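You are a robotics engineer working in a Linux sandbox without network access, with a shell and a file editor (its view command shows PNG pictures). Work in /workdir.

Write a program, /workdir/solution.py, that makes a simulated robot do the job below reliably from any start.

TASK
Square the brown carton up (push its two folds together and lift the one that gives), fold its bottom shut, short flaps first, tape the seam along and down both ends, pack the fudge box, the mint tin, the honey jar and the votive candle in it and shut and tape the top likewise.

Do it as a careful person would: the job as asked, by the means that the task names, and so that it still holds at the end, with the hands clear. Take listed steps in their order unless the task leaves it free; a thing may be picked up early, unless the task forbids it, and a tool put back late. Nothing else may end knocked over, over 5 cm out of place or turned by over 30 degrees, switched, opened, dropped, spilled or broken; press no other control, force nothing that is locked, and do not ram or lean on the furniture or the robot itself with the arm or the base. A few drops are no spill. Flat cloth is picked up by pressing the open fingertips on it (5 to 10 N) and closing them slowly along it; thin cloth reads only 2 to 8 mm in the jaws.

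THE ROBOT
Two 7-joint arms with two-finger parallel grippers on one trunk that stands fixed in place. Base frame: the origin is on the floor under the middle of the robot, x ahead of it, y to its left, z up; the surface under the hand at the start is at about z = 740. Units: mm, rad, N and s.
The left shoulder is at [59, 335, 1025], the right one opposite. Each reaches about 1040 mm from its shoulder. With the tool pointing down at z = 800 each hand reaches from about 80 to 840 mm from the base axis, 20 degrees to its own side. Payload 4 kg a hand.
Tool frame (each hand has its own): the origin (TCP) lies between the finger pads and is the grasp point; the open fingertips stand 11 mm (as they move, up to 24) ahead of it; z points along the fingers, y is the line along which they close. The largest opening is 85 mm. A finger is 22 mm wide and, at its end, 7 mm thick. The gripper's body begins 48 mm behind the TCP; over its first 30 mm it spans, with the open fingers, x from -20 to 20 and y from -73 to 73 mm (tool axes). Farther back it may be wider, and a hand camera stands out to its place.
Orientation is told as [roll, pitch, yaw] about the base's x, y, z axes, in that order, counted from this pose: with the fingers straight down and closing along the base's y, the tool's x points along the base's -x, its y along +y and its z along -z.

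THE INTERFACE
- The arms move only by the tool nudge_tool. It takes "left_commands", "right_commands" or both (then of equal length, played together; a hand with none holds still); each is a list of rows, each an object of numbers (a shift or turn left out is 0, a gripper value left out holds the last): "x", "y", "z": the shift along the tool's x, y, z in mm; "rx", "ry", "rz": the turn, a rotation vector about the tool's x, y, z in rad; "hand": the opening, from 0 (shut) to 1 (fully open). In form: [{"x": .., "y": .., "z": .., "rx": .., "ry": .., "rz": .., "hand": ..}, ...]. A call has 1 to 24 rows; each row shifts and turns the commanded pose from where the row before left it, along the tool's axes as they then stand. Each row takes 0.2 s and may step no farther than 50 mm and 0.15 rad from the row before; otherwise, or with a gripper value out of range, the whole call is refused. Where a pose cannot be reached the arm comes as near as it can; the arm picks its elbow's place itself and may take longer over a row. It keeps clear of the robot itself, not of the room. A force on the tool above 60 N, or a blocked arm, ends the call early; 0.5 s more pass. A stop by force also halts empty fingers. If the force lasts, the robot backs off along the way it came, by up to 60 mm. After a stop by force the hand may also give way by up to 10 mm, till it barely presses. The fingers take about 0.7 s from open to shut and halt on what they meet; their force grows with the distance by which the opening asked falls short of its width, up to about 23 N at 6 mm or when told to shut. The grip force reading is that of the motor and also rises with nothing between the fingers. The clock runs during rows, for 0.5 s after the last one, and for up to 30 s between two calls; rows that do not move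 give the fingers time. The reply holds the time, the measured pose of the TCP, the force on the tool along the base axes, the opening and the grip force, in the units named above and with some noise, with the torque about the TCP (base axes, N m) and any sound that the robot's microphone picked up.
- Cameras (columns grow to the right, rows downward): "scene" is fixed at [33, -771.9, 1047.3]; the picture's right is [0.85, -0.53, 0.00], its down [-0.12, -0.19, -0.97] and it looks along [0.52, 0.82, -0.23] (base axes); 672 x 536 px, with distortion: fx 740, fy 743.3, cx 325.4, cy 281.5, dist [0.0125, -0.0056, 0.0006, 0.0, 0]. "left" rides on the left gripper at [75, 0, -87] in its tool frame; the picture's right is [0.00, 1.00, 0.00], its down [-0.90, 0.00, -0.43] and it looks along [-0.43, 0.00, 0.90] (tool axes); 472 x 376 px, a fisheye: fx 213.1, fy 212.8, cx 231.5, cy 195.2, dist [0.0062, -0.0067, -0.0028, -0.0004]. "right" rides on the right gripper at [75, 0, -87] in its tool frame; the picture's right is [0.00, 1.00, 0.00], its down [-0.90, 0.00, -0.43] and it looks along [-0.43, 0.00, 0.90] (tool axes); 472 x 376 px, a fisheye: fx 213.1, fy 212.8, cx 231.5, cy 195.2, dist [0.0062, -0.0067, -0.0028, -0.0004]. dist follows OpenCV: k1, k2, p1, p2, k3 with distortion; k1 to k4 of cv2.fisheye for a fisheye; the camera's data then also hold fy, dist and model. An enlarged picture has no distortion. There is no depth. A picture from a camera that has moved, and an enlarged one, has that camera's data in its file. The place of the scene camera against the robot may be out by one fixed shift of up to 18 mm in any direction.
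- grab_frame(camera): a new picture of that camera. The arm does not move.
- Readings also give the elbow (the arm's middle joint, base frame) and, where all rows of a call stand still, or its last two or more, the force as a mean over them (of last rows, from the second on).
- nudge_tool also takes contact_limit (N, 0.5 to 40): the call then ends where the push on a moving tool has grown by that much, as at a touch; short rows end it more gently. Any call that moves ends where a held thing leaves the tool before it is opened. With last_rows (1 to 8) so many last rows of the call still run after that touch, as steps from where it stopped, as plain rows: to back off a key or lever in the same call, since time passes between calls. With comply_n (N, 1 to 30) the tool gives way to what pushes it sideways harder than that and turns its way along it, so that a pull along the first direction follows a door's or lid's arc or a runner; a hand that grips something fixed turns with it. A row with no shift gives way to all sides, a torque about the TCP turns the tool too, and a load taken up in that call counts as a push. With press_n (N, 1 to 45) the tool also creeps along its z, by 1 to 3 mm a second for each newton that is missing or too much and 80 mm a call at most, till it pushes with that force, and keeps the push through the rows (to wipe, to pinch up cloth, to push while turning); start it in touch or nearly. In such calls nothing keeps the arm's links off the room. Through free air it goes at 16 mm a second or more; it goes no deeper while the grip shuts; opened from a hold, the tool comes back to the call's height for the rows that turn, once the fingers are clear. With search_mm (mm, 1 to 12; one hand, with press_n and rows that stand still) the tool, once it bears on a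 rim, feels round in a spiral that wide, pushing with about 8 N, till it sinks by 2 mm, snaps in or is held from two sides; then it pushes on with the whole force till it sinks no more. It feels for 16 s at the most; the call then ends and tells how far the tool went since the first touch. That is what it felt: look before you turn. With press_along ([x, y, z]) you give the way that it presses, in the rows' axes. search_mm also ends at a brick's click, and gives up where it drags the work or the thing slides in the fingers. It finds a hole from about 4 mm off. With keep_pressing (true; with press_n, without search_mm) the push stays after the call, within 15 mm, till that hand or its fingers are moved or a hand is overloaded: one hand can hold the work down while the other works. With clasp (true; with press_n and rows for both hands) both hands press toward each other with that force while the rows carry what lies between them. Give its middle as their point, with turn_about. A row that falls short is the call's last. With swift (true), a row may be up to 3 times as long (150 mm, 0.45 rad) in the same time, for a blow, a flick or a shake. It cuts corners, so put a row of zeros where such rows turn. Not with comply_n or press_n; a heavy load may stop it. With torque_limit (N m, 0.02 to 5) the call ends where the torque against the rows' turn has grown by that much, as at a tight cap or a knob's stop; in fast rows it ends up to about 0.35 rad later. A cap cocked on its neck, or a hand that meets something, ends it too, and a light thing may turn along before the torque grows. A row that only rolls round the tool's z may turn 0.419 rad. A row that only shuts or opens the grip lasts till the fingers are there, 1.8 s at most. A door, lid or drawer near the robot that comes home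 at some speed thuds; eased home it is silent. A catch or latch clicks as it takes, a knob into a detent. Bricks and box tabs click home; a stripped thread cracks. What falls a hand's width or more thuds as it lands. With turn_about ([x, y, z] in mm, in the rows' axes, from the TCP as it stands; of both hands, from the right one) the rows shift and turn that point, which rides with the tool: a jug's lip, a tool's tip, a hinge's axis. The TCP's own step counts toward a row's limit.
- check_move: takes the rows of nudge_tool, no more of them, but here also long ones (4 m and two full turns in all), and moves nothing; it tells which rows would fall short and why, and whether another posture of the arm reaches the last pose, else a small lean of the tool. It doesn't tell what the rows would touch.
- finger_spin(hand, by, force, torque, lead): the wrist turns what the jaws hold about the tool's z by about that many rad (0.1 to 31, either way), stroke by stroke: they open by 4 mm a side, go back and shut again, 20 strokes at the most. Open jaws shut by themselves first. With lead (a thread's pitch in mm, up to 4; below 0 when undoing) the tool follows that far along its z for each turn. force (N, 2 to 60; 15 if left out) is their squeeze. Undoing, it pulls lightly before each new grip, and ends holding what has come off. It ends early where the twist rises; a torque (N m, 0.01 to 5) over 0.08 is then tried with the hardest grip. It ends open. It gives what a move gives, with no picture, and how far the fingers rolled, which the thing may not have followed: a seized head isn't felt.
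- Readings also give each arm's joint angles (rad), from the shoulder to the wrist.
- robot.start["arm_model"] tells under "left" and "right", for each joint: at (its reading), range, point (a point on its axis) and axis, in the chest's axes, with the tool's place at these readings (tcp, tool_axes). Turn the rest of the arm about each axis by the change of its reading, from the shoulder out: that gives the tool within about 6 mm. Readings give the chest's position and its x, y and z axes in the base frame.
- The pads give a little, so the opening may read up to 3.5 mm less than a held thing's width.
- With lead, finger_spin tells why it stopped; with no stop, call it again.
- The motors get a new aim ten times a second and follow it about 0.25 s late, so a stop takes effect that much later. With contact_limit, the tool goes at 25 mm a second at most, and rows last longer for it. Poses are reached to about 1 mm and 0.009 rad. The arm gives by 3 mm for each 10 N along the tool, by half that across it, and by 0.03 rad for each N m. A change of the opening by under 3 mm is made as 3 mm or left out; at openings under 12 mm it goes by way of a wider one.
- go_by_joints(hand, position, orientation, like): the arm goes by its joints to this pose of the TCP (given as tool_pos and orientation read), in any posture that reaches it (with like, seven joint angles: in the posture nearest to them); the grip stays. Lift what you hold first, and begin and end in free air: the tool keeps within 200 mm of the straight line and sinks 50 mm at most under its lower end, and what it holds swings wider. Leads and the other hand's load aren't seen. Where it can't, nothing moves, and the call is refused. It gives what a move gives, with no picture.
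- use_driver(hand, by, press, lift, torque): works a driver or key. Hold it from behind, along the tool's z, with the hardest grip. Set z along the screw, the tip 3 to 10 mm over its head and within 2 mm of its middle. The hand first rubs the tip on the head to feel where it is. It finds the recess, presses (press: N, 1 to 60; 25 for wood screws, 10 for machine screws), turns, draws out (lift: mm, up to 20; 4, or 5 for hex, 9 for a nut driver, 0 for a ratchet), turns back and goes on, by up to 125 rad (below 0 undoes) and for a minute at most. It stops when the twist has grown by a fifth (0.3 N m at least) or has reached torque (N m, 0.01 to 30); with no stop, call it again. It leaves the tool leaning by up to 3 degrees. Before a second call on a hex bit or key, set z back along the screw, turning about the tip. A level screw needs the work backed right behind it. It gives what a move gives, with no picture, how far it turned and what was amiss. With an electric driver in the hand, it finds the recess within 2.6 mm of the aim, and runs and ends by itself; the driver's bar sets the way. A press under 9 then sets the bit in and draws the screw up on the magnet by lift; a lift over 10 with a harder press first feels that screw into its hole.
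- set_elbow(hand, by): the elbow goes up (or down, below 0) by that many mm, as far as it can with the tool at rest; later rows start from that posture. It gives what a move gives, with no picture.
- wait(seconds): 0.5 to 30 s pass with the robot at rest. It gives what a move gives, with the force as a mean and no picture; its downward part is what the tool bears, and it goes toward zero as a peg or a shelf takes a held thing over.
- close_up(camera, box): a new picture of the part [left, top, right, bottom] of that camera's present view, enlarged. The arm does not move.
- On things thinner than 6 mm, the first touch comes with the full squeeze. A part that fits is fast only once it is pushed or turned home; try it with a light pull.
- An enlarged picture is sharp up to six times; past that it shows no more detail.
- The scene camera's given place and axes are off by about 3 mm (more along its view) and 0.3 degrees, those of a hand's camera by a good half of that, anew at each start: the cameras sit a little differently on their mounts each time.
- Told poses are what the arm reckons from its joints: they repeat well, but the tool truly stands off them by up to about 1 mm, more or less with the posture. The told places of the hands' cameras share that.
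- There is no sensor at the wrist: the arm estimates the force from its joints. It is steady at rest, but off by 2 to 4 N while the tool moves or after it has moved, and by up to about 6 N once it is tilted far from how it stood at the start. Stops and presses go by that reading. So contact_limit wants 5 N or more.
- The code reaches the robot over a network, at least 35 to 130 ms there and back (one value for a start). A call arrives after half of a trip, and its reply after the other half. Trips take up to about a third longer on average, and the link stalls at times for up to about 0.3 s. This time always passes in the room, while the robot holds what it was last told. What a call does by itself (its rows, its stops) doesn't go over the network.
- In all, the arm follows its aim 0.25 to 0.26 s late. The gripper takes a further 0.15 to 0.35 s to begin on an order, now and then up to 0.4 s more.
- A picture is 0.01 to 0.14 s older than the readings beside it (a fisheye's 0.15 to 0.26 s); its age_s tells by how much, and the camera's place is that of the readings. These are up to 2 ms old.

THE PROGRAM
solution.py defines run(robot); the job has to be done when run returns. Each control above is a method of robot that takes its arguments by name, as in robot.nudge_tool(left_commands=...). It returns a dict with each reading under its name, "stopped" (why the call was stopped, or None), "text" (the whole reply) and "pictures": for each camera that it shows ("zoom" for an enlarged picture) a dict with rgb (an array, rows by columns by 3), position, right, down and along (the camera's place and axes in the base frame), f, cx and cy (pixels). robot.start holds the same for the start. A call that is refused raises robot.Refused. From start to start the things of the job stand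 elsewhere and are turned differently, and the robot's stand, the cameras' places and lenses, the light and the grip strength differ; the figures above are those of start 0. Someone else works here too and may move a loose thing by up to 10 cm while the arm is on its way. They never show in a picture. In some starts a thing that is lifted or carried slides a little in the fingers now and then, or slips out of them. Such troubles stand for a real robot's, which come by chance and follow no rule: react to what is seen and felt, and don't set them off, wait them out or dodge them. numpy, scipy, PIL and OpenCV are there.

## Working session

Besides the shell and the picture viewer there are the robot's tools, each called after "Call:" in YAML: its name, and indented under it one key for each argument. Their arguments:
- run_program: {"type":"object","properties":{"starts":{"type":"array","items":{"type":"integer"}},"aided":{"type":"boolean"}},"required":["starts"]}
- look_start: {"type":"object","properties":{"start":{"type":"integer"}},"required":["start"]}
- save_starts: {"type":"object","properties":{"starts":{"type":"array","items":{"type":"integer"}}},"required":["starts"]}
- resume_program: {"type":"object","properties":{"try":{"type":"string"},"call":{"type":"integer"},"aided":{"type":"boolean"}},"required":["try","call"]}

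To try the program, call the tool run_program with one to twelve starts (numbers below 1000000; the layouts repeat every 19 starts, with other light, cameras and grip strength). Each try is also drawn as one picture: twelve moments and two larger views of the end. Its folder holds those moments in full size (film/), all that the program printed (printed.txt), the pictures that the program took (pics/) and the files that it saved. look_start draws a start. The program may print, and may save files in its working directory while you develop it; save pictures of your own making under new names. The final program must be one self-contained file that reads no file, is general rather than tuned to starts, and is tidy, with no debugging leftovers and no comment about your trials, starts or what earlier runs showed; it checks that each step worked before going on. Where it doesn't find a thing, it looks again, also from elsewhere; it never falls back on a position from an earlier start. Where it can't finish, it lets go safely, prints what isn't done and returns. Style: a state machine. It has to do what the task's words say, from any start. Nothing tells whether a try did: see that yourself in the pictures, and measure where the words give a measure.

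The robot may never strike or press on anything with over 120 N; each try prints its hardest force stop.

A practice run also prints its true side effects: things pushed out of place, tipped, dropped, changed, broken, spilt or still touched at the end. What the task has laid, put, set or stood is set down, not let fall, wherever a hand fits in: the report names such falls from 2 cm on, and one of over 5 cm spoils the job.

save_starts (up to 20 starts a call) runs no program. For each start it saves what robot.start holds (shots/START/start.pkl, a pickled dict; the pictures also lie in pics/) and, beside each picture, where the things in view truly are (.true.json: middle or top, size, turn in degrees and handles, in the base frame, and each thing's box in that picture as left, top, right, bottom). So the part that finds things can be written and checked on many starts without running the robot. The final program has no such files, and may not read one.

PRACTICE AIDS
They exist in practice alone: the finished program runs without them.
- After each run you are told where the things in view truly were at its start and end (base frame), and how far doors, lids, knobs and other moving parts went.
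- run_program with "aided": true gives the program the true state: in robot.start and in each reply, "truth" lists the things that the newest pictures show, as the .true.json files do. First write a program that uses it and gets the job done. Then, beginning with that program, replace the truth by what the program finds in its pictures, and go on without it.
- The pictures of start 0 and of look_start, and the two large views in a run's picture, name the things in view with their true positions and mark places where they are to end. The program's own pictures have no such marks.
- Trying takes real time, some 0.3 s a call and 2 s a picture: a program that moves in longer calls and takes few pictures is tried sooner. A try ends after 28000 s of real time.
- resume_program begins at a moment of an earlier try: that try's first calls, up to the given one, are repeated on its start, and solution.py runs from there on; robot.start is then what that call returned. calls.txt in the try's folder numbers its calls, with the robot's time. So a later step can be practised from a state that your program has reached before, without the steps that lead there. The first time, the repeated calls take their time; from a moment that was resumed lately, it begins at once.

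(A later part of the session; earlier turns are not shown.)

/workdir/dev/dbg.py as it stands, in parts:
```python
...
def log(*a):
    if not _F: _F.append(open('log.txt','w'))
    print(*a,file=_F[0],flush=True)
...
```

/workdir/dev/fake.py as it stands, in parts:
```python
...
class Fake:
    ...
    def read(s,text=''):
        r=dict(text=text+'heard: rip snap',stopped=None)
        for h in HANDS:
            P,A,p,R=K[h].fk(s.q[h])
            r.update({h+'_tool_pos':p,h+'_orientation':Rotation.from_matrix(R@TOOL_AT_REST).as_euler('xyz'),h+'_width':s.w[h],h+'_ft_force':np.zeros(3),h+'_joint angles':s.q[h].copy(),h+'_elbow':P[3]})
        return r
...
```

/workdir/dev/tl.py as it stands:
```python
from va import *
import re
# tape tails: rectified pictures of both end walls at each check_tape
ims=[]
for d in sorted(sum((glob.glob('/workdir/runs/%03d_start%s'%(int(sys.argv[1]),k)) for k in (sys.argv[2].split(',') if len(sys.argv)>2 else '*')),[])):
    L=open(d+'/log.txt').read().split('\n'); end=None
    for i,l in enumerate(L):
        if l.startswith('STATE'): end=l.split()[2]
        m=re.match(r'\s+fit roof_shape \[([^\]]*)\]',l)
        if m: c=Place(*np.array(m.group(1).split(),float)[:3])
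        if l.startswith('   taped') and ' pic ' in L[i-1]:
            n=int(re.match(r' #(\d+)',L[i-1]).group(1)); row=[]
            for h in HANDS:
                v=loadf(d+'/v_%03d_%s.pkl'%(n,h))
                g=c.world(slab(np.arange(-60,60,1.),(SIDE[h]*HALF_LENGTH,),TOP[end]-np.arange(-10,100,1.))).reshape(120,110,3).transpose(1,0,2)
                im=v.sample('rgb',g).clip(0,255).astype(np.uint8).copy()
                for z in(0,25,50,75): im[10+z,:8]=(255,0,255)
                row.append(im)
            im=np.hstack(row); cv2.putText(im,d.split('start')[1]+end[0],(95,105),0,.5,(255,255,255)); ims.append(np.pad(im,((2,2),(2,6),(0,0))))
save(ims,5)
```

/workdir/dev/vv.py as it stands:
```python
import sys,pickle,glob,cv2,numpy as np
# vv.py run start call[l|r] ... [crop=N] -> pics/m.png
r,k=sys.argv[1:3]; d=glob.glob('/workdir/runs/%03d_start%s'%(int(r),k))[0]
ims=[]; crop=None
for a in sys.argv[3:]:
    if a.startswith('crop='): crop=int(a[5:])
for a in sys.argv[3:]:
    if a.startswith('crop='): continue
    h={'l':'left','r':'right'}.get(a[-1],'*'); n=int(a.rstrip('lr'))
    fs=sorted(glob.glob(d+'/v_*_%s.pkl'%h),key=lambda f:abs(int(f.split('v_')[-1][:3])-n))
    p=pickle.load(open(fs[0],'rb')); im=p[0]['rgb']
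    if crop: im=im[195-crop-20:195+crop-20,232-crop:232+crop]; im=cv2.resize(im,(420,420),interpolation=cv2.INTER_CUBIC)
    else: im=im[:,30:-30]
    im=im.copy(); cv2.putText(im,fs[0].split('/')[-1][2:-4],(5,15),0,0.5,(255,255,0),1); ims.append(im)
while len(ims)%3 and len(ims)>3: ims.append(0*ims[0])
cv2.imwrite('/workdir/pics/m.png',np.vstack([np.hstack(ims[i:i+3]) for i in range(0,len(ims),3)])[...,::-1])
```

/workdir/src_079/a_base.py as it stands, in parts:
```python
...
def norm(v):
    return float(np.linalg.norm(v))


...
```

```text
truly, at the end (base frame, mm): brown carton middle [524.0, -194.0, 792.0], turned -89.0 degrees; green tape gun middle [431.0, -534.0, 769.0], turned 14.0 degrees; brown carton right top flap middle [447.0, -272.0, 839.0], turned to 90.6 degrees (shut 90.0, open 0.0); brown carton left top flap middle [447.0, -125.0, 838.0], turned to 92.2 degrees (shut 90.0, open 0.0); brown carton right wall middle [449.0, -310.0, 792.0], turned to 87.4 degrees (shut 90.0, open 0.0); brown carton left wall middle [444.0, -87.0, 792.0], turned to 87.4 degrees (shut 90.0, open 0.0); brown carton back top flap middle [408.0, -203.0, 843.0], turned to 90.2 degrees (shut 90.0, open 0.0); brown carton front top flap middle [485.0, -195.0, 843.0], turned to 90.4 degrees (shut 90.0, open 0.0); brown carton back wall middle [370.0, -203.0, 792.0], turned to 92.6 degrees (shut 90.0, open 0.0)
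truly, parts that move: brown carton back wall turns from 90 (shut) to 0 (open) degrees: 178 at the start, 45 to 178 on the way, 92.6 at the end; brown carton back top flap turns from 90 (shut) to 0 (open) degrees: 0 at the start, 0 to 90.4 on the way, 90.2 at the end; brown carton right wall turns from 90 (shut) to 0 (open) degrees: 2 at the start, 2 to 135 on the way, 87.4 at the end; brown carton right top flap turns from 90 (shut) to 0 (open) degrees: -0 at the start, -0 to 150.5 on the way, 90.6 at the end; brown carton back bottom flap turns from 90 (shut) to 0 (open) degrees: 0 at the start, 0 to 90.4 on the way, 90 at the end; brown carton right bottom flap turns from 90 (shut) to 0 (open) degrees: -0 at the start, -0 to 153.5 on the way, 89.7 at the end; brown carton front top flap turns from 90 (shut) to 0 (open) degrees: 0 at the start, -0.2 to 90.4 on the way, 90.4 at the end; brown carton left wall turns from 90 (shut) to 0 (open) degrees: 2 at the start, 2 to 135 on the way, 87.4 at the end
The carton is packed and taped.

start 130: the program ran to its end; ended at 692 s after 373 calls; force stops 0; side effects: none; picture: runs/080_start130/film.png
truly, at the start (base frame, mm): brown carton middle [445.0, -203.0, 742.0], turned -88.0 degrees; fudge box middle [530.0, 53.0, 755.0], turned -156.0 degrees; brown carton inside top [401.0, -205.0, 818.0], turned -88.0 degrees; mint tin middle [419.0, 113.0, 752.0], turned 61.0 degrees; honey jar middle [504.0, 241.0, 761.0], turned -96.0 degrees; votive candle middle [416.0, -24.0, 759.0], turned 36.0 degrees; leaflet middle [706.0, -240.0, 873.0], turned -90.0 degrees; brown carton back wall middle [451.0, -353.0, 751.0], turned to 178.0 degrees (shut 90.0, open 0.0); brown carton back top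 flap middle [540.0, -349.0, 751.0], turned to 0.0 degrees (shut 90.0, open 0.0); brown carton left wall middle [444.0, -168.0, 748.0], turned to 2.0 degrees (shut 90.0, open 0.0); brown carton front top flap middle [534.0, -200.0, 742.0], turned to 0.0 degrees (shut 90.0, open 0.0); brown carton left top flap middle [529.0, -165.0, 748.0], turned to 0.0 degrees (shut 90.0, open 0.0); brown carton right wall middle [452.0, -388.0, 744.0], turned to 2.0 degrees (shut 90.0, open 0.0); brown carton back bottom flap middle [362.0, -356.0, 751.0], turned to 0.0 degrees (shut 90.0, open 0.0); brown carton right top flap middle [537.0, -385.0, 744.0], turned to -0.0 degrees (shut 90.0, open 0.0); brown carton front bottom flap middle [356.0, -207.0, 742.0], turned to 0.0 degrees (shut 90.0, open 0.0)
truly, at the end (base frame, mm): brown carton middle [513.0, -225.0, 792.0], turned -91.0 degrees; green tape gun middle [467.0, -581.0, 769.0], turned 0.0 degrees; brown carton right top flap middle [434.0, -301.0, 839.0], turned to 90.6 degrees (shut 90.0, open 0.0); brown carton right wall middle [435.0, -339.0, 792.0], turned to 87.5 degrees (shut 90.0, open 0.0); brown carton left top flap middle [439.0, -153.0, 839.0], turned to 90.9 degrees (shut 90.0, open 0.0); brown carton left wall middle [437.0, -115.0, 792.0], turned to 87.5 degrees (shut 90.0, open 0.0); brown carton back top flap middle [398.0, -230.0, 843.0], turned to 90.1 degrees (shut 90.0, open 0.0); brown carton front top flap middle [475.0, -224.0, 843.0], turned to 90.3 degrees (shut 90.0, open 0.0)
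truly, parts that move: brown carton back wall turns from 90 (shut) to 0 (open) degrees: 178 at the start, 45 to 178 on the way, 92.5 at the end; brown carton back top flap turns from 90 (shut) to 0 (open) degrees: 0 at the start, 0 to 90.3 on the way, 90.1 at the end; brown carton left wall turns from 90 (shut) to 0 (open) degrees: 2 at the start, 2 to 135 on the way, 87.5 at the end; brown carton front top flap turns from 90 (shut) to 0 (open) degrees: 0 at the start, 0 to 90.4 on the way, 90.3 at the end; brown carton left top flap turns from 90 (shut) to 0 (open) degrees: 0 at the start, 0 to 151 on the way, 90.9 at the end; brown carton right wall turns from 90 (shut) to 0 (open) degrees: 2 at the start, 2 to 135 on the way, 87.5 at the end; brown carton back bottom flap turns from 90 (shut) to 0 (open) degrees: 0 at the start, 0 to 90.4 on the way, 90 at the end; brown carton right top flap turns from 90 (shut) to 0 (open) degrees: -0 at the start, -0 to 150.5 on the way, 90.6 at the end
The carton is packed and taped.

start 131: the program ran to its end; ended at 694 s after 368 calls; force stops 0; side effects: none; picture: runs/080_start131/film.png
truly, at the start (base frame, mm): brown carton middle [444.0, -214.0, 742.0], turned -93.0 degrees; fudge box middle [352.0, 119.0, 755.0], turned -146.0 degrees; brown carton inside top [400.0, -211.0, 818.0], turned -93.0 degrees; mint tin middle [416.0, -1.0, 752.0], turned -93.0 degrees; honey jar middle [381.0, 242.0, 761.0], turned 90.0 degrees; votive candle middle [523.0, 44.0, 759.0], turned 50.0 degrees; brown carton back top flap middle [524.0, -369.0, 751.0], turned to 0.0 degrees (shut 90.0, open 0.0); brown carton back wall middle [435.0, -364.0, 751.0], turned to 178.0 degrees (shut 90.0, open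 0.0); green tape gun middle [446.0, -563.0, 769.0], turned 19.0 degrees; brown carton back bottom flap middle [347.0, -358.0, 751.0], turned to 0.0 degrees (shut 90.0, open 0.0); brown carton front top flap middle [533.0, -219.0, 742.0], turned to 0.0 degrees (shut 90.0, open 0.0); brown carton left top flap middle [531.0, -184.0, 748.0], turned to 0.0 degrees (shut 90.0, open 0.0); brown carton left wall middle [446.0, -179.0, 748.0], turned to 2.0 degrees (shut 90.0, open 0.0); brown carton front bottom flap middle [356.0, -209.0, 742.0], turned to 0.0 degrees (shut 90.0, open 0.0); brown carton left bottom flap middle [361.0, -174.0, 748.0], turned to 0.0 degrees (shut 90.0, open 0.0); leaflet middle [766.0, -134.0, 873.0], turned -71.0 degrees
truly, at the end (base frame, mm): brown carton middle [522.0, -204.0, 792.0], turned -89.0 degrees; green tape gun middle [451.0, -563.0, 769.0], turned 18.0 degrees; brown carton left top flap middle [446.0, -135.0, 838.0], turned to 92.1 degrees (shut 90.0, open 0.0); brown carton right top flap middle [445.0, -282.0, 839.0], turned to 90.6 degrees (shut 90.0, open 0.0); brown carton left wall middle [443.0, -97.0, 792.0], turned to 87.5 degrees (shut 90.0, open 0.0); brown carton right wall middle [447.0, -321.0, 792.0], turned to 87.5 degrees (shut 90.0, open 0.0); brown carton back top flap middle [407.0, -213.0, 843.0], turned to 90.2 degrees (shut 90.0, open 0.0); brown carton front top flap middle [484.0, -205.0, 843.0], turned to 90.4 degrees (shut 90.0, open 0.0)
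truly, parts that move: brown carton back top flap turns from 90 (shut) to 0 (open) degrees: 0 at the start, 0 to 90.4 on the way, 90.2 at the end; brown carton back wall turns from 90 (shut) to 0 (open) degrees: 178 at the start, 45 to 178 on the way, 92.5 at the end; brown carton back bottom flap turns from 90 (shut) to 0 (open) degrees: 0 at the start, 0 to 90.4 on the way, 90 at the end; brown carton front top flap turns from 90 (shut) to 0 (open) degrees: 0 at the start, -0.7 to 90.4 on the way, 90.4 at the end; brown carton left top flap turns from 90 (shut) to 0 (open) degrees: 0 at the start, 0 to 153 on the way, 92.1 at the end; brown carton left wall turns from 90 (shut) to 0 (open) degrees: 2 at the start, 2 to 135 on the way, 87.5 at the end; brown carton front bottom flap turns from 90 (shut) to 0 (open) degrees: 0 at the start, 0 to 90.4 on the way, 90 at the end; brown carton left bottom flap turns from 90 (shut) to 0 (open) degrees: 0 at the start, 0 to 153.5 on the way, 89.7 at the end
The carton is packed and taped.
```

```bash
cd /workdir/dev && L=../runs/080_start122/log.txt; awk '/STATE spot_gun top/{c=1} c' $L | grep -E "STATE|SETBACK|taped|fit roof|held_gun|lay_tape|TXT (heard|stopped)" | cut -c1-105 | awk '/TXT heard: rip/{printf " RIP"; next} {printf "\n%s",$0}' | sed -n 1,110p; python3 tl.py 80
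```

```text
STATE spot_gun top call 298 carton [ 445.5 -197.5    1.8] station [ 440. -200.    0.]
STATE tape top call 301 carton [ 445.5 -197.5    1.8] station [ 440. -200.    0.]
    TXT heard: thud 
    TXT stopped in row 18 (right hand): the held thing left the tool; the commanded pose is now the measu
SETBACK Setback('the tape gun slipped out of the right hand')
STATE spot_gun top call 322 carton [ 445.5 -197.5    1.8] station [ 440. -200.    0.]
SETBACK Setback('the tape gun does not lie where it did')
STATE seek_gun top call 338 carton [ 445.5 -197.5    1.8] station [ 440. -200.    0.]
STATE spot_gun top call 345 carton [ 445.5 -197.5    1.8] station [ 440. -200.    0.]
STATE tape top call 351 carton [ 445.5 -197.5    1.8] station [ 440. -200.    0.]
   fit roof_shape [ 445.7 -199.7    1.6   50.1   52. ] s0.85 d [0.1 0.4 0.1 0.6 0.6]
   fit held_gun_shape [-58.6  18.5  59.9  45.2] s0.69 d [0.5 0.8 0.5 0.2]
 #374 t695 lay_tape:1583  L F[-0 2 1] e[0 0 0] g75 q[0.4 0.9 -0.9 1.2 0.6 1.0 0.3] E[359 208 1295] R F[3 
 #375 t700 lay_tape:1586  L F[-2 2 16] e[1 0 11] g26 q[0.4 1.0 -0.9 1.3 0.6 0.8 0.3] E[375 201 1273] 
 #376 t701 lay_tape:1590  R F[-2 -18 14] e[-1 -13 6] g24 q[-1.4 0.9 -0.4 1.9 -1.0 1.1 1.5] E[101 -648 129 RIP
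 #377 t702 lay_tape:1591  R F[-2 -21 13] e[-1 -16 5] g24 q[-1.4 0.9 -0.4 1.9 -1.0 1.1 1.5] E[101 -644 130
 #378 t703 lay_tape:1592  R F[-2 -21 13] e[-1 -15 6] g24 q[-1.4 0.9 -0.4 1.9 -1.0 1.1 1.5] E[101 -644 130
 #379 t704 lay_tape:1592  R F[-2 -18 12] e[-1 -14 5] g24 q[-1.4 0.9 -0.4 1.9 -1.0 1.1 1.5] E[101 -644 130
 #380 t704 lay_tape:1592  R F[-2 -17 12] e[-1 -13 5] g24 q[-1.4 0.9 -0.4 1.9 -1.0 1.1 1.5] E[101 -644 130
 #381 t707 lay_tape:1593  R F[-2 6 -14] e[1 3 -4] g22 q[-1.4 0.8 -0.4 1.9 -1.0 1.1 1.4] E[102 -613 1334] 
    TXT heard: snap, rip
 #382 t711 lay_tape:1597  R F[-2 5 -12] e[2 6 -8] g22 q[-1.3 0.1 -0.6 2.2 -1.1 0.8 1.4] E[59 -349 1445] 
 #383 t711 lay_tape:1599  R F[-2 3 -12] e[1 6 -8] g22 q[-1.3 0.1 -0.6 2.3 -1.1 0.8 1.4] E[59 -351 1445] 
 #384 t712 lay_tape:1599  R F[-2 5 -12] e[2 6 -7] g22 q[-1.3 0.1 -0.6 2.3 -1.1 0.8 1.4] E[60 -354 1445] 
 #385 t713 lay_tape:1599  R F[-3 5 -12] e[2 6 -8] g22 q[-1.3 0.1 -0.6 2.3 -1.2 0.8 1.5] E[62 -358 1445]  
    TXT heard: snap
 #386 t714 lay_tape:1600  R F[-2 -2 -9] e[2 2 -7] g22 q[-1.2 -0.1 -0.6 2.3 -1.2 0.7 1.4] E[38 -289 1443]  RIP
 #387 t717 lay_tape:1601  L F[-0 -2 2] e[1 1 3] g0 q[-0.1 1.5 -1.4 1.0 0.4 1.2 1.4] E[477 366 1067] 
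 #388 t718 lay_tape:1602  L F[0 -1 2] e[2 1 2] g0 q[-0.1 1.6 -1.6 1.0 0.6 1.3 1.3] E[479 368 1037] 
 #389 t719 lay_tape:1603  R F[-3 4 -11] e[2 6 -9] g22 q[-1.2 -0.1 -0.6 2.3 -1.2 0.7 1.4] E[41 -298 1444] 
 #390 t721 lay_tape:1604  L F[-4 -0 16] e[-0 1 11] g0 q[-0.1 1.6 -1.6 1.0 0.6 1.2 1.4] E[479 369 1026] 
 #391 t722 lay_tape:1606  R F[-1 -3 10] e[4 -1 -1] g25 q[-1.2 -0.3 -0.8 2.3 -1.2 0.6 1.2] E[-3 -201 1420]
 #392 t724 lay_tape:1608  R F[-3 -2 11] e[4 -0 -2] g25 q[-1.0 -0.3 -0.7 2.3 -1.2 0.5 1.1] E[-13 -230 1427
 #393 t725 lay_tape:1606  R F[-3 -1 7] e[4 2 -5] g28 q[-1.0 -0.4 -0.9 2.3 -1.1 0.5 0.8] E[-39 -181 1406] 
 #394 t729 lay_tape:1608  R F[-2 -1 2] e[3 0 -5] g28 q[0.0 -0.2 -0.3 2.3 0.3 0.2 -0.6] E[-23 -336 1437]  
 #395 t730 lay_tape:1608  R F[-2 -1 2] e[3 0 -5] g28 q[0.0 -0.2 -0.3 2.3 0.3 0.2 -0.6] E[-23 -336 1437]  
 #396 t731 lay_tape:1610  R F[-2 -3 -9] e[0 -1 -14] g31 q[-0.4 -0.1 -1.0 2.2 0.7 0.4 -1.2] E[3 -312 1441]
 #397 t732 lay_tape:1611  R F[-2 -3 -9] e[0 -1 -14] g31 q[-0.4 -0.1 -1.0 2.2 0.7 0.4 -1.2] E[3 -312 1441]
 #398 t735 lay_tape:1610  R F[-2 -3 -12] e[2 2 -23] g31 q[0.6 0.6 -1.0 1.7 1.3 1.7 -1.6] E[275 -202 1363]
    TXT heard: snap, rip
 #399 t737 lay_tape:1611  R F[-2 -0 -11] e[2 2 -22] g30 q[0.9 0.5 -0.4 1.7 1.1 1.4 -1.5] E[184 -184 1399]
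 #400 t738 lay_tape:1611  R F[-1 -1 -11] e[2 2 -23] g30 q[1.1 0.4 -0.1 1.7 1.0 1.3 -1.4] E[139 -168 1405]
 #401 t741 lay_tape:1612  R F[-1 6 -8] e[-0 6 -22] g28 q[1.3 0.9 -0.0 1.3 1.0 1.6 -1.2] E[154 -21 1294] 
 #402 t743 lay_tape:1615  R F[-2 5 -6] e[0 3 -21] g29 q[1.3 0.9 -0.0 1.3 1.0 1.6 -1.2] E[157 -6 1275] 
 #403 t744 lay_tape:1616  R F[-2 3 -7] e[1 2 -22] g29 q[1.3 0.9 -0.0 1.3 1.0 1.6 -1.2] E[158 -8 1277] 
 #404 t744 lay_tape:1616  R F[-3 4 -8] e[0 2 -23] g29 q[1.3 0.9 -0.0 1.3 1.0 1.6 -1.2] E[158 -12 1282] 
 #405 t745 lay_tape:1616  R F[-3 4 -8] e[0 3 -22] g29 q[1.3 0.9 -0.0 1.3 1.0 1.6 -1.2] E[158 -14 1285] 
 #406 t746 lay_tape:1618  R F[-1 1 -6] e[0 1 -22] g29 q[1.3 0.9 -0.0 1.4 1.0 1.5 -1.3] E[160 -4 1272] 
 #407 t749 lay_tape:1619  R F[-3 6 -6] e[0 3 -19] g30 q[1.2 0.6 -0.0 1.7 1.0 1.2 -1.5] E[149 -127 1383]  
    TXT heard: snap
 #408 t750 lay_tape:1620  R F[-3 1 -10] e[1 3 -22] g30 q[1.2 0.6 -0.0 1.6 1.0 1.3 -1.5] E[150 -114 1375] 
 #409 t753 lay_tape:1621  R F[-2 5 -11] e[3 10 -9] g22 q[1.0 -0.6 0.7 2.0 0.5 0.8 -0.4] E[-57 -518 1383] 
 #410 t754 lay_tape:1622  L F[-0 -2 -0] e[0 0 0] g0 q[-0.1 1.5 -1.6 1.0 0.6 1.3 1.3] E[477 365 1067] 
STATE check_tape top call 417 carton [ 445.7 -199.7    1.6] station [ 440. -200.    0.]
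   fit roof_shape [ 444.7 -189.7   -1.6   62.9   61.6] s0.43 d [0.3 1.6 0.2 9.3 8.9]
   fit roof_shape [ 446.9 -117.2   -1.5   90.5   91.2] s0.82 d [0.2 0.3 0.1 1.2 1.3]
   fit roof_shape [ 446.9 -117.    -1.5   82.7   48.6] s0.84 d [0.1 0.3 0.1 1.7 1.4]
   taped 0.12
SETBACK Setback('the tape does not lie on the seam')
STATE spot_gun top call 438 carton [ 446.9 -117.    -1.5] station [ 440. -200.    0.]
STATE tape top call 444 carton [ 446.9 -117.    -1.5] station [ 440. -200.    0.]
   fit roof_shape [ 447.4 -118.8   -1.9   52.9   44.6] s0.89 d [0.1 0.3 0.1 0.6 0.5]
SETBACK Setback('the carton has been pushed off its station')
STATE stand_back top call 474 carton [ 447.4 -118.8   -1.9] station [ 440. -200.    0.]
   fit roof_shape [ 446.8 -116.9   -1.7   52.6   45.3] s0.90 d [0.1 0.3 0.1 0.6 0.6]
   fit roof_shape [ 447.6 -116.9   -1.9   51.6   60.7] s0.70 d [0.2 0.4 0.1 0.5 0.4]
   fit roof_shape [ 441.1 -202.    -0.1   52.4   45. ] s0.89 d [0.1 0.3 0.1 0.6 0.6]
STATE spot_gun top call 488 carton [ 441.1 -202.    -0.1] station [ 440. -200.    0.]
STATE tape top call 491 carton [ 441.1 -202.    -0.1] station [ 440. -200.    0.]
   fit roof_shape [ 441.5 -204.1   -0.3   52.6   44.2] s0.88 d [0.1 0.3 0.1 0.6 0.5]
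   fit held_gun_shape [-59.2  18.5  59.6  45.1] s0.65 d [0.5 0.8 0.5 0.2]
 #514 t944 lay_tape:1583  L F[1 2 0] e[-1 0 -0] g75 q[0.4 0.9 -1.0 1.2 0.7 1.1 0.3] E[371 211 1282] R F[-
 #515 t948 lay_tape:1586  L F[-1 2 17] e[1 -1 11] g26 q[0.4 1.0 -1.0 1.3 0.7 0.9 0.2] E[390 207 1256] 
 #516 t949 lay_tape:1590  R F[1 -1 2] e[-0 -0 1] g22 q[-1.4 0.8 -0.3 1.9 -1.0 1.1 1.5] E[113 -637 1308] 
 #517 t950 lay_tape:1591  R F[0 -8 2] e[-1 -4 -0] g22 q[-1.4 0.8 -0.3 2.0 -1.0 1.1 1.6] E[114 -632 1313]  RIP
 #518 t952 lay_tape:1593  R F[1 -4 1] e[-0 -4 -0] g22 q[-1.4 0.7 -0.3 2.0 -1.0 1.2 1.5] E[107 -602 1343]  RIP
 #519 t956 lay_tape:1597  R F[-0 -3 7] e[-1 1 2] g22 q[-1.3 0.0 -0.4 2.3 -1.1 0.9 1.4] E[56 -338 1446]   RIP
 #520 t957 lay_tape:1600  R F[-1 -1 11] e[-1 -0 2] g22 q[-1.2 -0.1 -0.5 2.3 -1.2 0.9 1.3] E[32 -277 1441] RIP
 #521 t960 lay_tape:1601  L F[-1 -2 0] e[1 0 -0] g0 q[-0.0 1.5 -1.5 1.0 0.5 1.3 1.4] E[480 354 1048] 
 #522 t961 lay_tape:1603  R F[0 -2 9] e[-1 0 2] g22 q[-1.2 -0.1 -0.5 2.3 -1.2 0.9 1.3] E[32 -277 1441]  
 #523 t962 lay_tape:1604  L F[-3 1 16] e[0 0 11] g0 q[-0.0 1.6 -1.5 1.0 0.5 1.3 1.4] E[480 355 1039] 
 #524 t964 lay_tape:1606  R F[-0 -2 10] e[-0 0 3] g22 q[-1.1 -0.4 -0.6 2.3 -1.2 0.8 1.1] E[-11 -199 1418] RIP
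 #525 t967 lay_tape:1608  R F[-0 -1 8] e[-1 1 3] g22 q[-0.3 -0.3 -0.1 2.4 -0.9 0.4 0.8] E[-47 -304 1431] 
 #526 t968 lay_tape:1608  R F[-0 -1 8] e[-0 1 3] g22 q[-0.3 -0.3 -0.1 2.4 -0.9 0.4 0.8] E[-47 -304 1431] 
 #527 t969 lay_tape:1606  R F[-0 -2 12] e[-0 1 3] g22 q[-0.5 -0.3 -0.5 2.3 -0.7 0.4 0.4] E[-59 -277 1425] RIP
 #528 t971 lay_tape:1608  R F[0 -2 11] e[-0 1 4] g22 q[-0.2 -0.3 -0.3 2.3 -0.4 0.3 0.0] E[-55 -315 1429] 
 #529 t972 lay_tape:1610  R F[-0 -3 12] e[0 0 3] g22 q[-0.6 -0.3 -1.0 2.2 -0.2 0.4 -0.3] E[-61 -250 1420] RIP
 #530 t974 lay_tape:1611  R F[1 -2 11] e[0 2 3] g22 q[-0.3 -0.2 -0.8 2.2 0.4 0.4 -0.9] E[-34 -313 1435]  
 #531 t975 lay_tape:1611  R F[0 -2 11] e[0 2 3] g22 q[-0.3 -0.2 -0.8 2.2 0.4 0.4 -0.9] E[-34 -313 1435]  
 #532 t978 lay_tape:1610  R F[-0 -3 9] e[-2 -0 1] g22 q[0.5 0.6 -1.0 1.7 1.3 1.7 -1.6] E[259 -221 1379]   RIP
 #533 t981 lay_tape:1611  R F[1 -1 10] e[-2 -0 1] g22 q[0.7 0.5 -0.7 1.7 1.1 1.5 -1.5] E[200 -213 1404]  
 #534 t982 lay_tape:1611  R F[1 -1 10] e[-2 -0 1] g22 q[0.7 0.5 -0.7 1.7 1.1 1.5 -1.5] E[200 -213 1404]  
 #535 t985 lay_tape:1612  R F[0 1 -0] e[-1 1 -2] g22 q[1.1 0.9 -0.5 1.2 1.2 1.8 -1.3] E[221 -54 1299] 
 #536 t987 lay_tape:1615  R F[-0 8 3] e[-2 6 -0] g22 q[1.1 0.9 -0.4 1.3 1.2 1.7 -1.3] E[214 -48 1296]   RIP
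 #537 t988 lay_tape:1618  R F[-0 6 3] e[-3 5 -1] g22 q[1.1 0.9 -0.4 1.3 1.2 1.7 -1.4] E[217 -40 1286]   RIP
 #538 t991 lay_tape:1619  R F[1 2 1] e[-2 1 -2] g22 q[0.9 0.6 -0.5 1.7 1.1 1.4 -1.6] E[200 -162 1384]  
    TXT heard: snap
 #539 t992 lay_tape:1620  R F[0 -1 1] e[-1 0 -3] g22 q[0.9 0.6 -0.5 1.5 1.1 1.5 -1.5] E[205 -143 1373] 
 #540 t995 lay_tape:1621  R F[-1 -0 0] e[0 -0 -0] g22 q[0.6 -0.5 0.6 2.0 0.2 0.8 -0.2] E[-90 -452 1398] 
 #541 t996 lay_tape:1622  L F[0 -2 0] e[-0 -0 0] g0 q[-0.0 1.4 -1.5 1.0 0.5 1.3 1.4] E[476 351 1083] 
STATE check_tape top call 548 carton [ 441.5 -204.1   -0.3] station [ 440. -200.    0.]
   fit roof_shape [ 441.4 -201.9    0.3   86.1   85.2] s0.83 d [0.2 0.3 0.1 1.4 1.3]
   taped 1.00
   taped 1.00
   taped 1.00
STATE finish top call 561 carton [ 441.4 -201.9    0.3] station [ 440. -200.    0.]
```

View /workdir/pics/m.png

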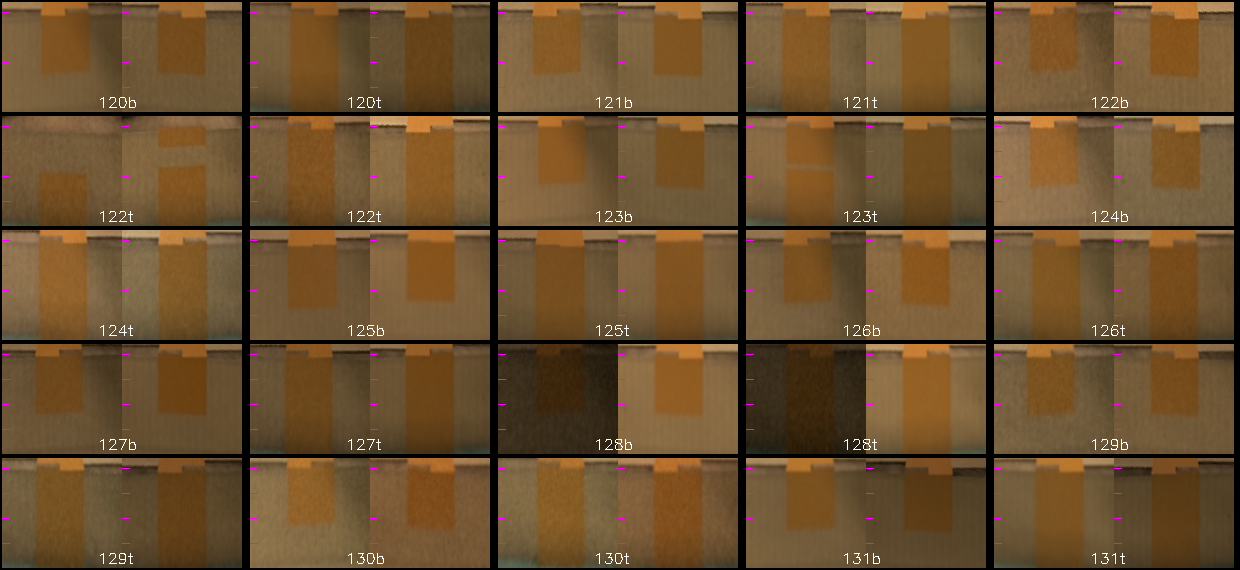

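```bash
cd /workdir/dev && L=../runs/080_start122/log.txt; awk '/call 345/{c=1} /#377/{c=0} c' $L | cut -c1-230; echo; grep -E "^ #(51[0-4]) " $L | cut -c1-230; ls ../runs/080_start122/film; python3 vv.py 80 122 370l 373l 513l
```

```text
STATE spot_gun top call 345 carton [ 445.5 -197.5    1.8] station [ 440. -200.    0.]
 #346 t644 spot_gun:1391  L F[-0 -0 -0] e[0 -0 -1] g85 q[0.0 0.2 -0.6 1.6 0.1 1.4 -0.6] E[125 336 1440] R F[1 -2 1] e[0 1 0] g55 q[-0.5 0.9 -0.6 0.9 0.5 1.4 0.1] E[344 -501 1283] 
 #348 pic right 
   fit gun_shape [ 794.7 -502.3    4.8] s0.49 d [0.9 0.6 0.4]
   fit gun_shape [ 602.8 -552.5  184.9] s0.41 d [1.1 0.5 0.3]
   fit gun_shape [ 794.2 -536.3    5.2] s0.53 d [0.9 0.7 0.4]
   fit gun_shape [ 617.  -517.2  184.5] s0.51 d [1.  0.7 0.4]
   fit gun_shape [ 780.6 -520.9    5.1] s0.50 d [1.6 0.8 0.5]
   fit gun_shape [ 617.8 -526.8  180.3] s0.24 d [0.8 0.4 0.3]
   fit gun_shape [ 782.3 -523.5    3.7] s0.46 d [1.  0.8 0.5]
   fit gun_shape [ 624.1 -540.   187. ] s0.41 d [1.  1.1 0.6]
 #349 t647 spot_gun:1391  L F[-0 -0 -1] e[0 -0 -1] g85 q[0.0 0.2 -0.6 1.6 0.1 1.4 -0.6] E[125 336 1440] R F[1 0 -0] e[0 0 2] g55 q[-0.5 0.8 -0.6 0.9 0.4 1.6 0.1] E[315 -490 1319] 
 #351 pic right 
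   fit gun_shape [ 793.3 -503.8    4.1] s0.51 d [0.9 0.6 0.3]
   fit gun_shape [ 619.5 -551.7  184.7] s0.57 d [0.6 0.3 0.2]
   fit gun_shape [ 794.6 -538.2    4.2] s0.53 d [0.9 0.8 0.4]
   fit gun_shape [ 618.4 -516.2  183.6] s0.44 d [0.9 0.8 0.4]
   fit gun_shape [ 785.  -522.3    4.1] s0.62 d [1.3 0.8 0.5]
   fit gun_shape [ 616.5 -530.6  181.8] s0.33 d [0.8 0.6 0.4]
   fit gun_shape [ 786.3 -521.4    4.3] s0.51 d [1.5 1.1 0.6]
   fit gun_shape [ 621.7 -529.4  182. ] s0.39 d [1.1 0.8 0.5]
   fit handle_shape [ 619.  -550.2 -176. ] s0.91 d [0.9 0.6 0.4]
STATE tape top call 351 carton [ 445.5 -197.5    1.8] station [ 440. -200.    0.]
 #352 t650 take_gun:1478  R F[0 -1 2] e[-1 0 -0] g55 q[-0.5 0.9 -0.6 0.9 0.5 1.4 0.1] E[345 -503 1282] 
 #353 t655 feel_down:1465  R F[-0 0 -2] e[-0 -0 0] g55 q[-0.5 1.1 -0.5 0.9 0.5 1.3 0.1] E[386 -512 1219] 
 #355 pic right 
   fit handle_shape [ 620.4 -551.4 -175.6] s0.99 d [1.  0.8 0.4]
 #356 t659 feel_down:1465  R F[2 -1 1] e[0 0 -1] g55 q[-0.5 1.2 -0.5 0.9 0.5 1.2 0.1] E[395 -520 1195] 
 #358 pic right 
   fit handle_shape [ 619.5 -551.  -176. ] s0.91 d [0.9 1.3 0.7]
 #359 t661 shut_on_gun:1470  R F[2 -1 2] e[0 0 -0] g22 q[-0.5 1.2 -0.5 0.9 0.5 1.2 0.1] E[395 -520 1196] 
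 #361 t665 take_gun:1485  R F[1 2 -4] e[1 0 -0] g22 q[-0.5 0.9 -0.6 0.9 0.5 1.4 0.1] E[348 -506 1276] 
 #362 t667 take_gun:1486  R F[-1 -1 -4] e[1 0 -1] g22 q[-0.6 0.6 -0.7 0.9 0.3 1.8 0.2] E[242 -462 1380] 
 #363 t670 tip_gun:1495  R F[-1 1 -4] e[1 -0 1] g22 q[-0.3 0.3 -0.4 1.1 0.1 1.8 -1.6] E[169 -367 1430] 
 #364 t674 tip_gun:1496  L F[-0 -2 -2] e[-2 -1 -0] g0 q[0.3 0.6 -0.7 0.9 -0.1 1.2 -0.8] E[269 267 1385] 
 #365 t676 tip_gun:1497  L F[-1 5 6] e[-1 1 3] g0 q[0.3 0.6 -0.7 1.2 -0.1 0.9 -0.8] E[287 264 1373] 
 #366 t678 tip_gun:1498  L F[-1 -2 -2] e[-2 -1 0] g0 q[0.1 0.5 -0.8 1.1 -0.2 1.1 -0.7] E[248 318 1401] 
 #367 t683 swing_gun_clear:1381  R F[-0 0 -5] e[1 -0 1] g22 q[-0.8 0.5 -0.6 0.9 0.3 1.8 0.3] E[188 -469 1401] 
 #368 t686 see_carton:1067  L F[-1 -0 0] e[-2 0 -1] g0 q[0.9 0.8 -0.5 0.9 0.3 1.4 -1.2] E[264 105 1316] 
 #370 pic left 
   fit roof_shape [ 445.7 -199.7    1.6   50.1   52. ] s0.85 d [0.1 0.4 0.1 0.6 0.6]
 #371 t690 measure_gun:1541  L F[0 -2 -3] e[-2 -0 -1] g85 q[0.3 0.5 -0.9 1.5 -0.1 0.5 -0.9] E[261 275 1390] R F[1 2 -4] e[0 0 0] g22 q[-1.3 -0.1 -0.5 2.1 -0.9 0.8 1.3] E[41 -277 1442] 
 #373 pic left 
   fit held_gun_shape [-58.6  18.5  59.9  45.2] s0.69 d [0.5 0.8 0.5 0.2]
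 #374 t695 lay_tape:1583  L F[-0 2 1] e[0 0 0] g75 q[0.4 0.9 -0.9 1.2 0.6 1.0 0.3] E[359 208 1295] R F[3 -5 12] e[0 -2 4] g24 q[-1.4 0.9 -0.4 1.8 -0.9 1.2 1.4] E[106 -658 1285] 
 #375 t700 lay_tape:1586  L F[-2 2 16] e[1 0 11] g26 q[0.4 1.0 -0.9 1.3 0.6 0.8 0.3] E[375 201 1273] 
 #376 t701 lay_tape:1590  R F[-2 -18 14] e[-1 -13 6] g24 q[-1.4 0.9 -0.4 1.9 -1.0 1.1 1.5] E[101 -648 1297]  
    TXT heard: rip

 #510 pic left 
 #511 t938 measure_gun:1541  L F[-0 -1 -2] e[1 0 -1] g85 q[0.2 0.6 -1.0 1.5 0.0 0.6 -1.0] E[283 284 1379] R F[1 0 -4] e[-0 2 0] g22 q[-1.3 -0.2 -0.4 2.1 -0.9 0.8 1.4] E[33 -264 1440] 
 #513 pic left 
 #514 t944 lay_tape:1583  L F[1 2 0] e[-1 0 -0] g75 q[0.4 0.9 -1.0 1.2 0.7 1.1 0.3] E[371 211 1282] R F[-1 1 -2] e[-0 -1 0] g22 q[-1.4 0.9 -0.3 1.9 -1.0 1.2 1.5] E[113 -642 1302] 
00_0s.png
01_41s.png
02_75s.png
03_117s.png
04_168s.png
05_234s.png
06_328s.png
07_465s.png
08_645s.png
09_761s.png
10_891s.png
11_1042s.png
```

View /workdir/pics/m.png

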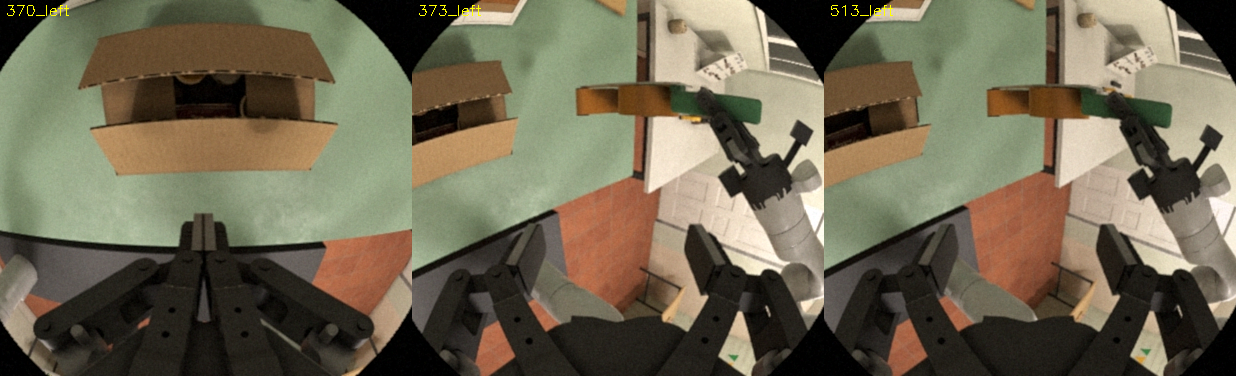

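View /workdir/runs/080_start122/film.png

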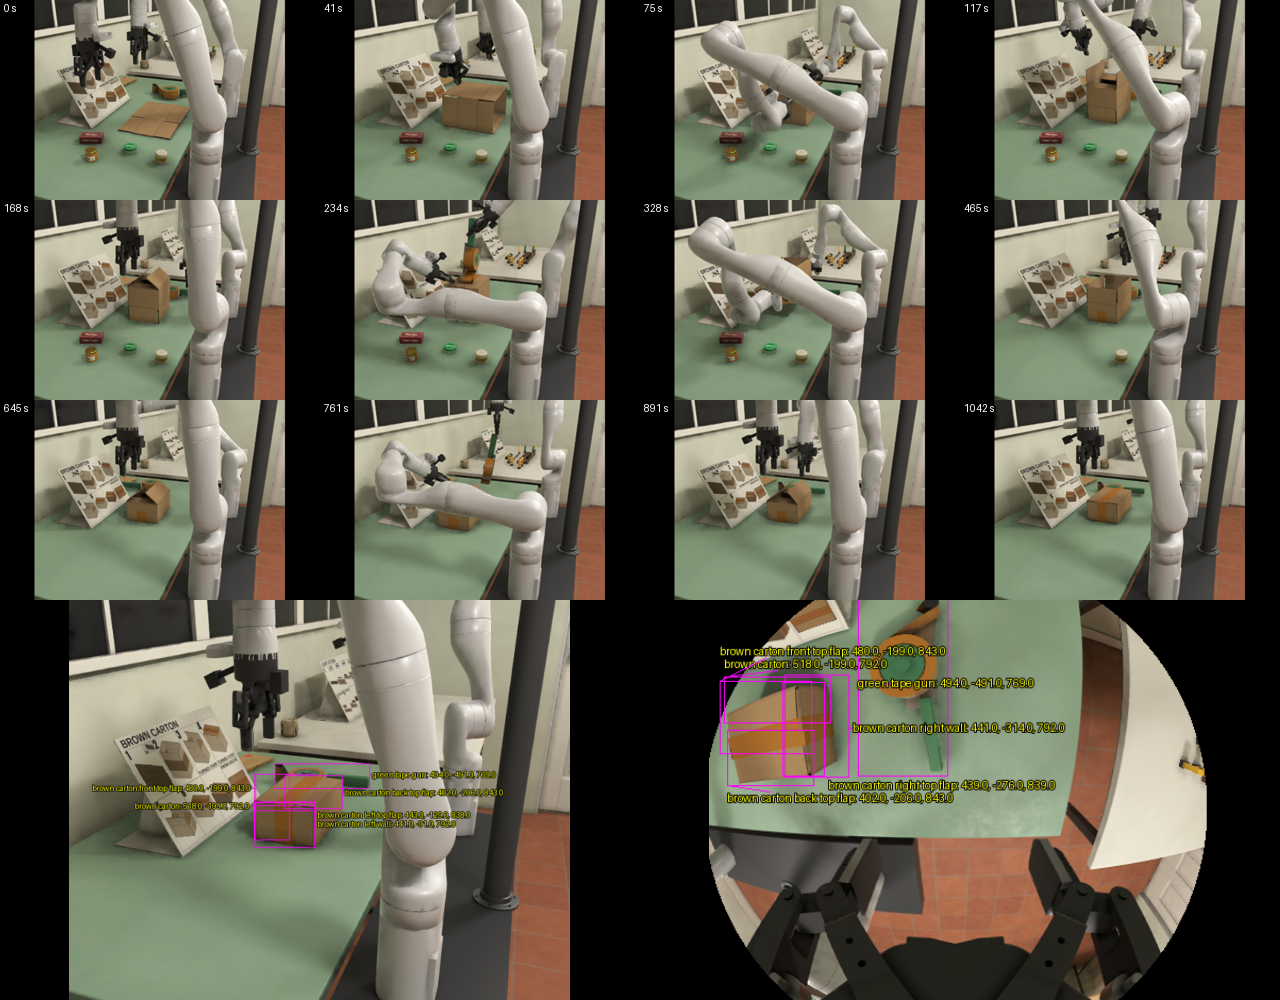

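```bash
cd /workdir/dev && cat > fs.py <<'E'
import re,glob,sys,numpy as np
from collections import Counter
S=[];B=[];G=[]
for f in sorted(sum((glob.glob('/workdir/runs/%03d_start*/log.txt'%int(r)) for r in sys.argv[1:]),[])):
    L=open(f).read().split('\n'); P=[]
    for l in L:
        if l.startswith('STATE'): end=l.split()[2][0]; P.append((end,[]))
        m=re.match(r' #\d+ t\d+ lay_tape:(\d+).*R F\[(\S+) (\S+) (\S+)\] e\[(\S+) (\S+) (\S+)\] g(\d+)',l)
        if m and 'out of reach' not in l: P[-1][1].append([int(x) for x in m.groups()])
    for end,R in P:
        if len(R)<4: continue
        R=np.array(R); n=f.split('start')[1][:-8]+end
        S.append((np.linalg.norm(R[0,1:4]).round(),n)); B.append((np.linalg.norm(R[1,1:4]).round(),n)); G.append((R[:,7].max(),n))
        d=R[:,0]-R[0,0]; c=Counter(d)
        if c[9]>1 or c[16]>2 or c[33]>1: print(n,'bears',c[9],c[16]-1,c[33],[tuple(r[1:4].tolist()) for r in R[np.isin(d,(9,16,33))]])
for nm,A in(('start',S),('free',B),('grip',G)): print(nm,len(A),[(int(a),b) for a,b in sorted(A)[-12:]])
E
python3 fs.py 71 76 78 80; L=../runs/080_start125/log.txt; awk '/STATE spot_gun bottom/{c=1} /turn_over/{c=0} c' $L | grep -E "STATE|SETBACK|taped|fit roof|held_gun|TXT stopped" -B0 | cut -c1-120; grep -B4 "slipped" $L | grep "^ #" | cut -c1-110
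```

```text
85t bears 0 0 3 [(1, -5, 7), (3, 2, 1), (3, 1, -1), (2, 4, 2)]
101b bears 0 0 2 [(3, -3, 7), (0, 2, 2), (-1, 5, 1)]
109b bears 0 1 2 [(0, -1, 6), (2, -2, 7), (5, 3, 0), (4, 3, -1)]
122t bears 3 2 3 [(-2, -21, 13), (-2, -18, 12), (-2, -17, 12), (-2, 3, -12), (-2, 5, -12), (-3, 5, -12), (-2, 3, -7), (-3, 4, -8), (-3, 4, -8)]
123b bears 0 -1 3 [(0, 2, 1), (0, 3, 1), (0, 3, 0)]
123t bears 0 -1 2 [(0, 2, 3), (1, 3, 4)]
130b bears 0 0 2 [(1, -3, 8), (-1, 2, -2), (-1, 5, -1)]
start 97 [(3, '99b'), (3, '99t'), (4, '108t'), (4, '111b'), (4, '112b'), (4, '123t'), (4, '124t'), (4, '126t'), (4, '129t'), (5, '118t'), (5, '85t'), (13, '122t')]
free 97 [(3, '112b'), (3, '118b'), (3, '118t'), (3, '120b'), (3, '123b'), (3, '130b'), (3, '131t'), (3, '81t'), (3, '85t'), (3, '99t'), (4, '98b'), (23, '122t')]
grip 97 [(23, '83b'), (23, '83t'), (23, '85b'), (23, '96b'), (23, '96t'), (23, '98b'), (23, '98t'), (24, '109b'), (24, '123t'), (24, '85t'), (25, '123b'), (31, '122t')]
STATE spot_gun bottom call 76 carton [ 439.2 -232.2    5. ] station [ 440. -230.    0.]
--
STATE tape bottom call 80 carton [ 439.2 -232.2    5. ] station [ 440. -230.    0.]
--
    TXT stopped in row 5 (right hand): the held thing left the tool; the commanded pose is now the measured one
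SETBACK Setback('the tape gun slipped out of the right hand')
--
STATE spot_gun bottom call 96 carton [ 439.2 -232.2    5. ] station [ 440. -230.    0.]
--
STATE tape bottom call 102 carton [ 439.2 -232.2    5. ] station [ 440. -230.    0.]
--
   fit roof_shape [ 432.9 -233.4   12.5   58.7   60. ] s0.04 d [ 5.7 29.5  1.2 17.6 20. ]
   fit roof_shape [ 467.2 -163.9   17.2   90.2   44. ] s0.84 d [0.2 0.3 0.1 1.2 0.7]
SETBACK Setback('the carton has been pushed off its station')
--
STATE stand_back bottom call 132 carton [ 467.2 -163.9   17.2] station [ 440. -230.    0.]
--
   fit roof_shape [ 465.2 -168.4   17.3   41.3   44.1] s0.85 d [0.2 0.3 0.1 0.4 0.4]
--
   fit roof_shape [ 465.5 -165.6   17.2   67.8   43.2] s0.66 d [0.3 0.4 0.1 0.5 0.5]
--
   fit roof_shape [ 440.9 -232.2   -0.1   42.5   45. ] s0.97 d [0.1 0.3 0.1 0.5 0.4]
STATE spot_gun bottom call 146 carton [ 440.9 -232.2   -0.1] station [ 440. -230.    0.]
--
STATE tape bottom call 150 carton [ 440.9 -232.2   -0.1] station [ 440. -230.    0.]
--
    TXT stopped in row 4 (right hand): the held thing left the tool; the commanded pose is now the measured one
SETBACK Setback('the tape gun slipped out of the right hand')
--
STATE spot_gun bottom call 165 carton [ 440.9 -232.2   -0.1] station [ 440. -230.    0.]
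--
STATE tape bottom call 168 carton [ 440.9 -232.2   -0.1] station [ 440. -230.    0.]
--
   fit roof_shape [ 442.7 -228.4    0.    41.7   45.6] s0.98 d [0.2 0.3 0.1 0.5 0.6]
--
   fit held_gun_shape [-60.3  17.4  66.8  46.3] s0.70 d [0.5 0.8 0.5 0.1]
--
    TXT stopped in row 13 (right hand): the held thing left the tool; the commanded pose is now the measured one
SETBACK Setback('the tape gun slipped out of the right hand')
--
STATE spot_gun bottom call 196 carton [ 442.7 -228.4    0. ] station [ 440. -230.    0.]
--
SETBACK Setback('the tape gun does not lie where it did')
--
STATE seek_gun bottom call 213 carton [ 442.7 -228.4    0. ] station [ 440. -230.    0.]
--
STATE spot_gun bottom call 220 carton [ 442.7 -228.4    0. ] station [ 440. -230.    0.]
--
STATE tape bottom call 223 carton [ 442.7 -228.4    0. ] station [ 440. -230.    0.]
--
   fit roof_shape [ 442.9 -228.5    0.1   41.8   45.5] s0.98 d [0.2 0.3 0.1 0.4 0.6]
--
   fit held_gun_shape [-53.9  17.2  75.6  51. ] s0.68 d [0.5 0.8 0.6 0.1]
--
    TXT stopped in row 18 (left hand): the held thing left the tool; the commanded pose is now the measured one
--
STATE check_tape bottom call 283 carton [ 442.9 -228.5    0.1] station [ 440. -230.    0.]
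--
   fit roof_shape [ 441.9 -232.4   -0.    84.    85. ] s0.97 d [0.2 0.2 0.1 1.1 1. ]
--
   taped 1.00
   taped 1.00
   taped 1.00
 #88 t169 shut_on_gun:1470  R F[1 -2 -0] e[0 0 0] g22 q[-0.6 0.5 0.0 2.3 -0.1 0.3 -2.7] E[239 -457 1384] 
 #90 t173 take_gun:1485  R F[1 0 -5] e[0 -0 1] g22 q[-0.5 0.2 0.2 2.1 -0.0 0.9 -2.8] E[129 -370 1438] 
 #91 t174 take_gun:1486  R F[1 -1 -2] e[1 -0 -40] g0 q[-0.4 0.0 0.2 1.7 -0.0 1.4 -2.8] E[62 -337 1446]  
 #158 t289 shut_on_gun:1470  R F[-1 -1 4] e[-0 -0 -0] g22 q[-0.5 0.6 0.1 2.2 -0.1 0.4 -2.7] E[251 -450 1380] 
 #160 t291 take_gun:1485  R F[0 -1 -0] e[-0 -0 -93] g0 q[-0.5 0.4 0.2 2.2 -0.1 0.6 -2.7] E[208 -415 1410]  
 #191 t345 lay_tape:1583  L F[-0 -1 0] e[-6 22 69] g75 q[0.7 0.6 -0.3 0.9 -0.1 1.3 0.5] E[252 172 1365] R F[-0
```

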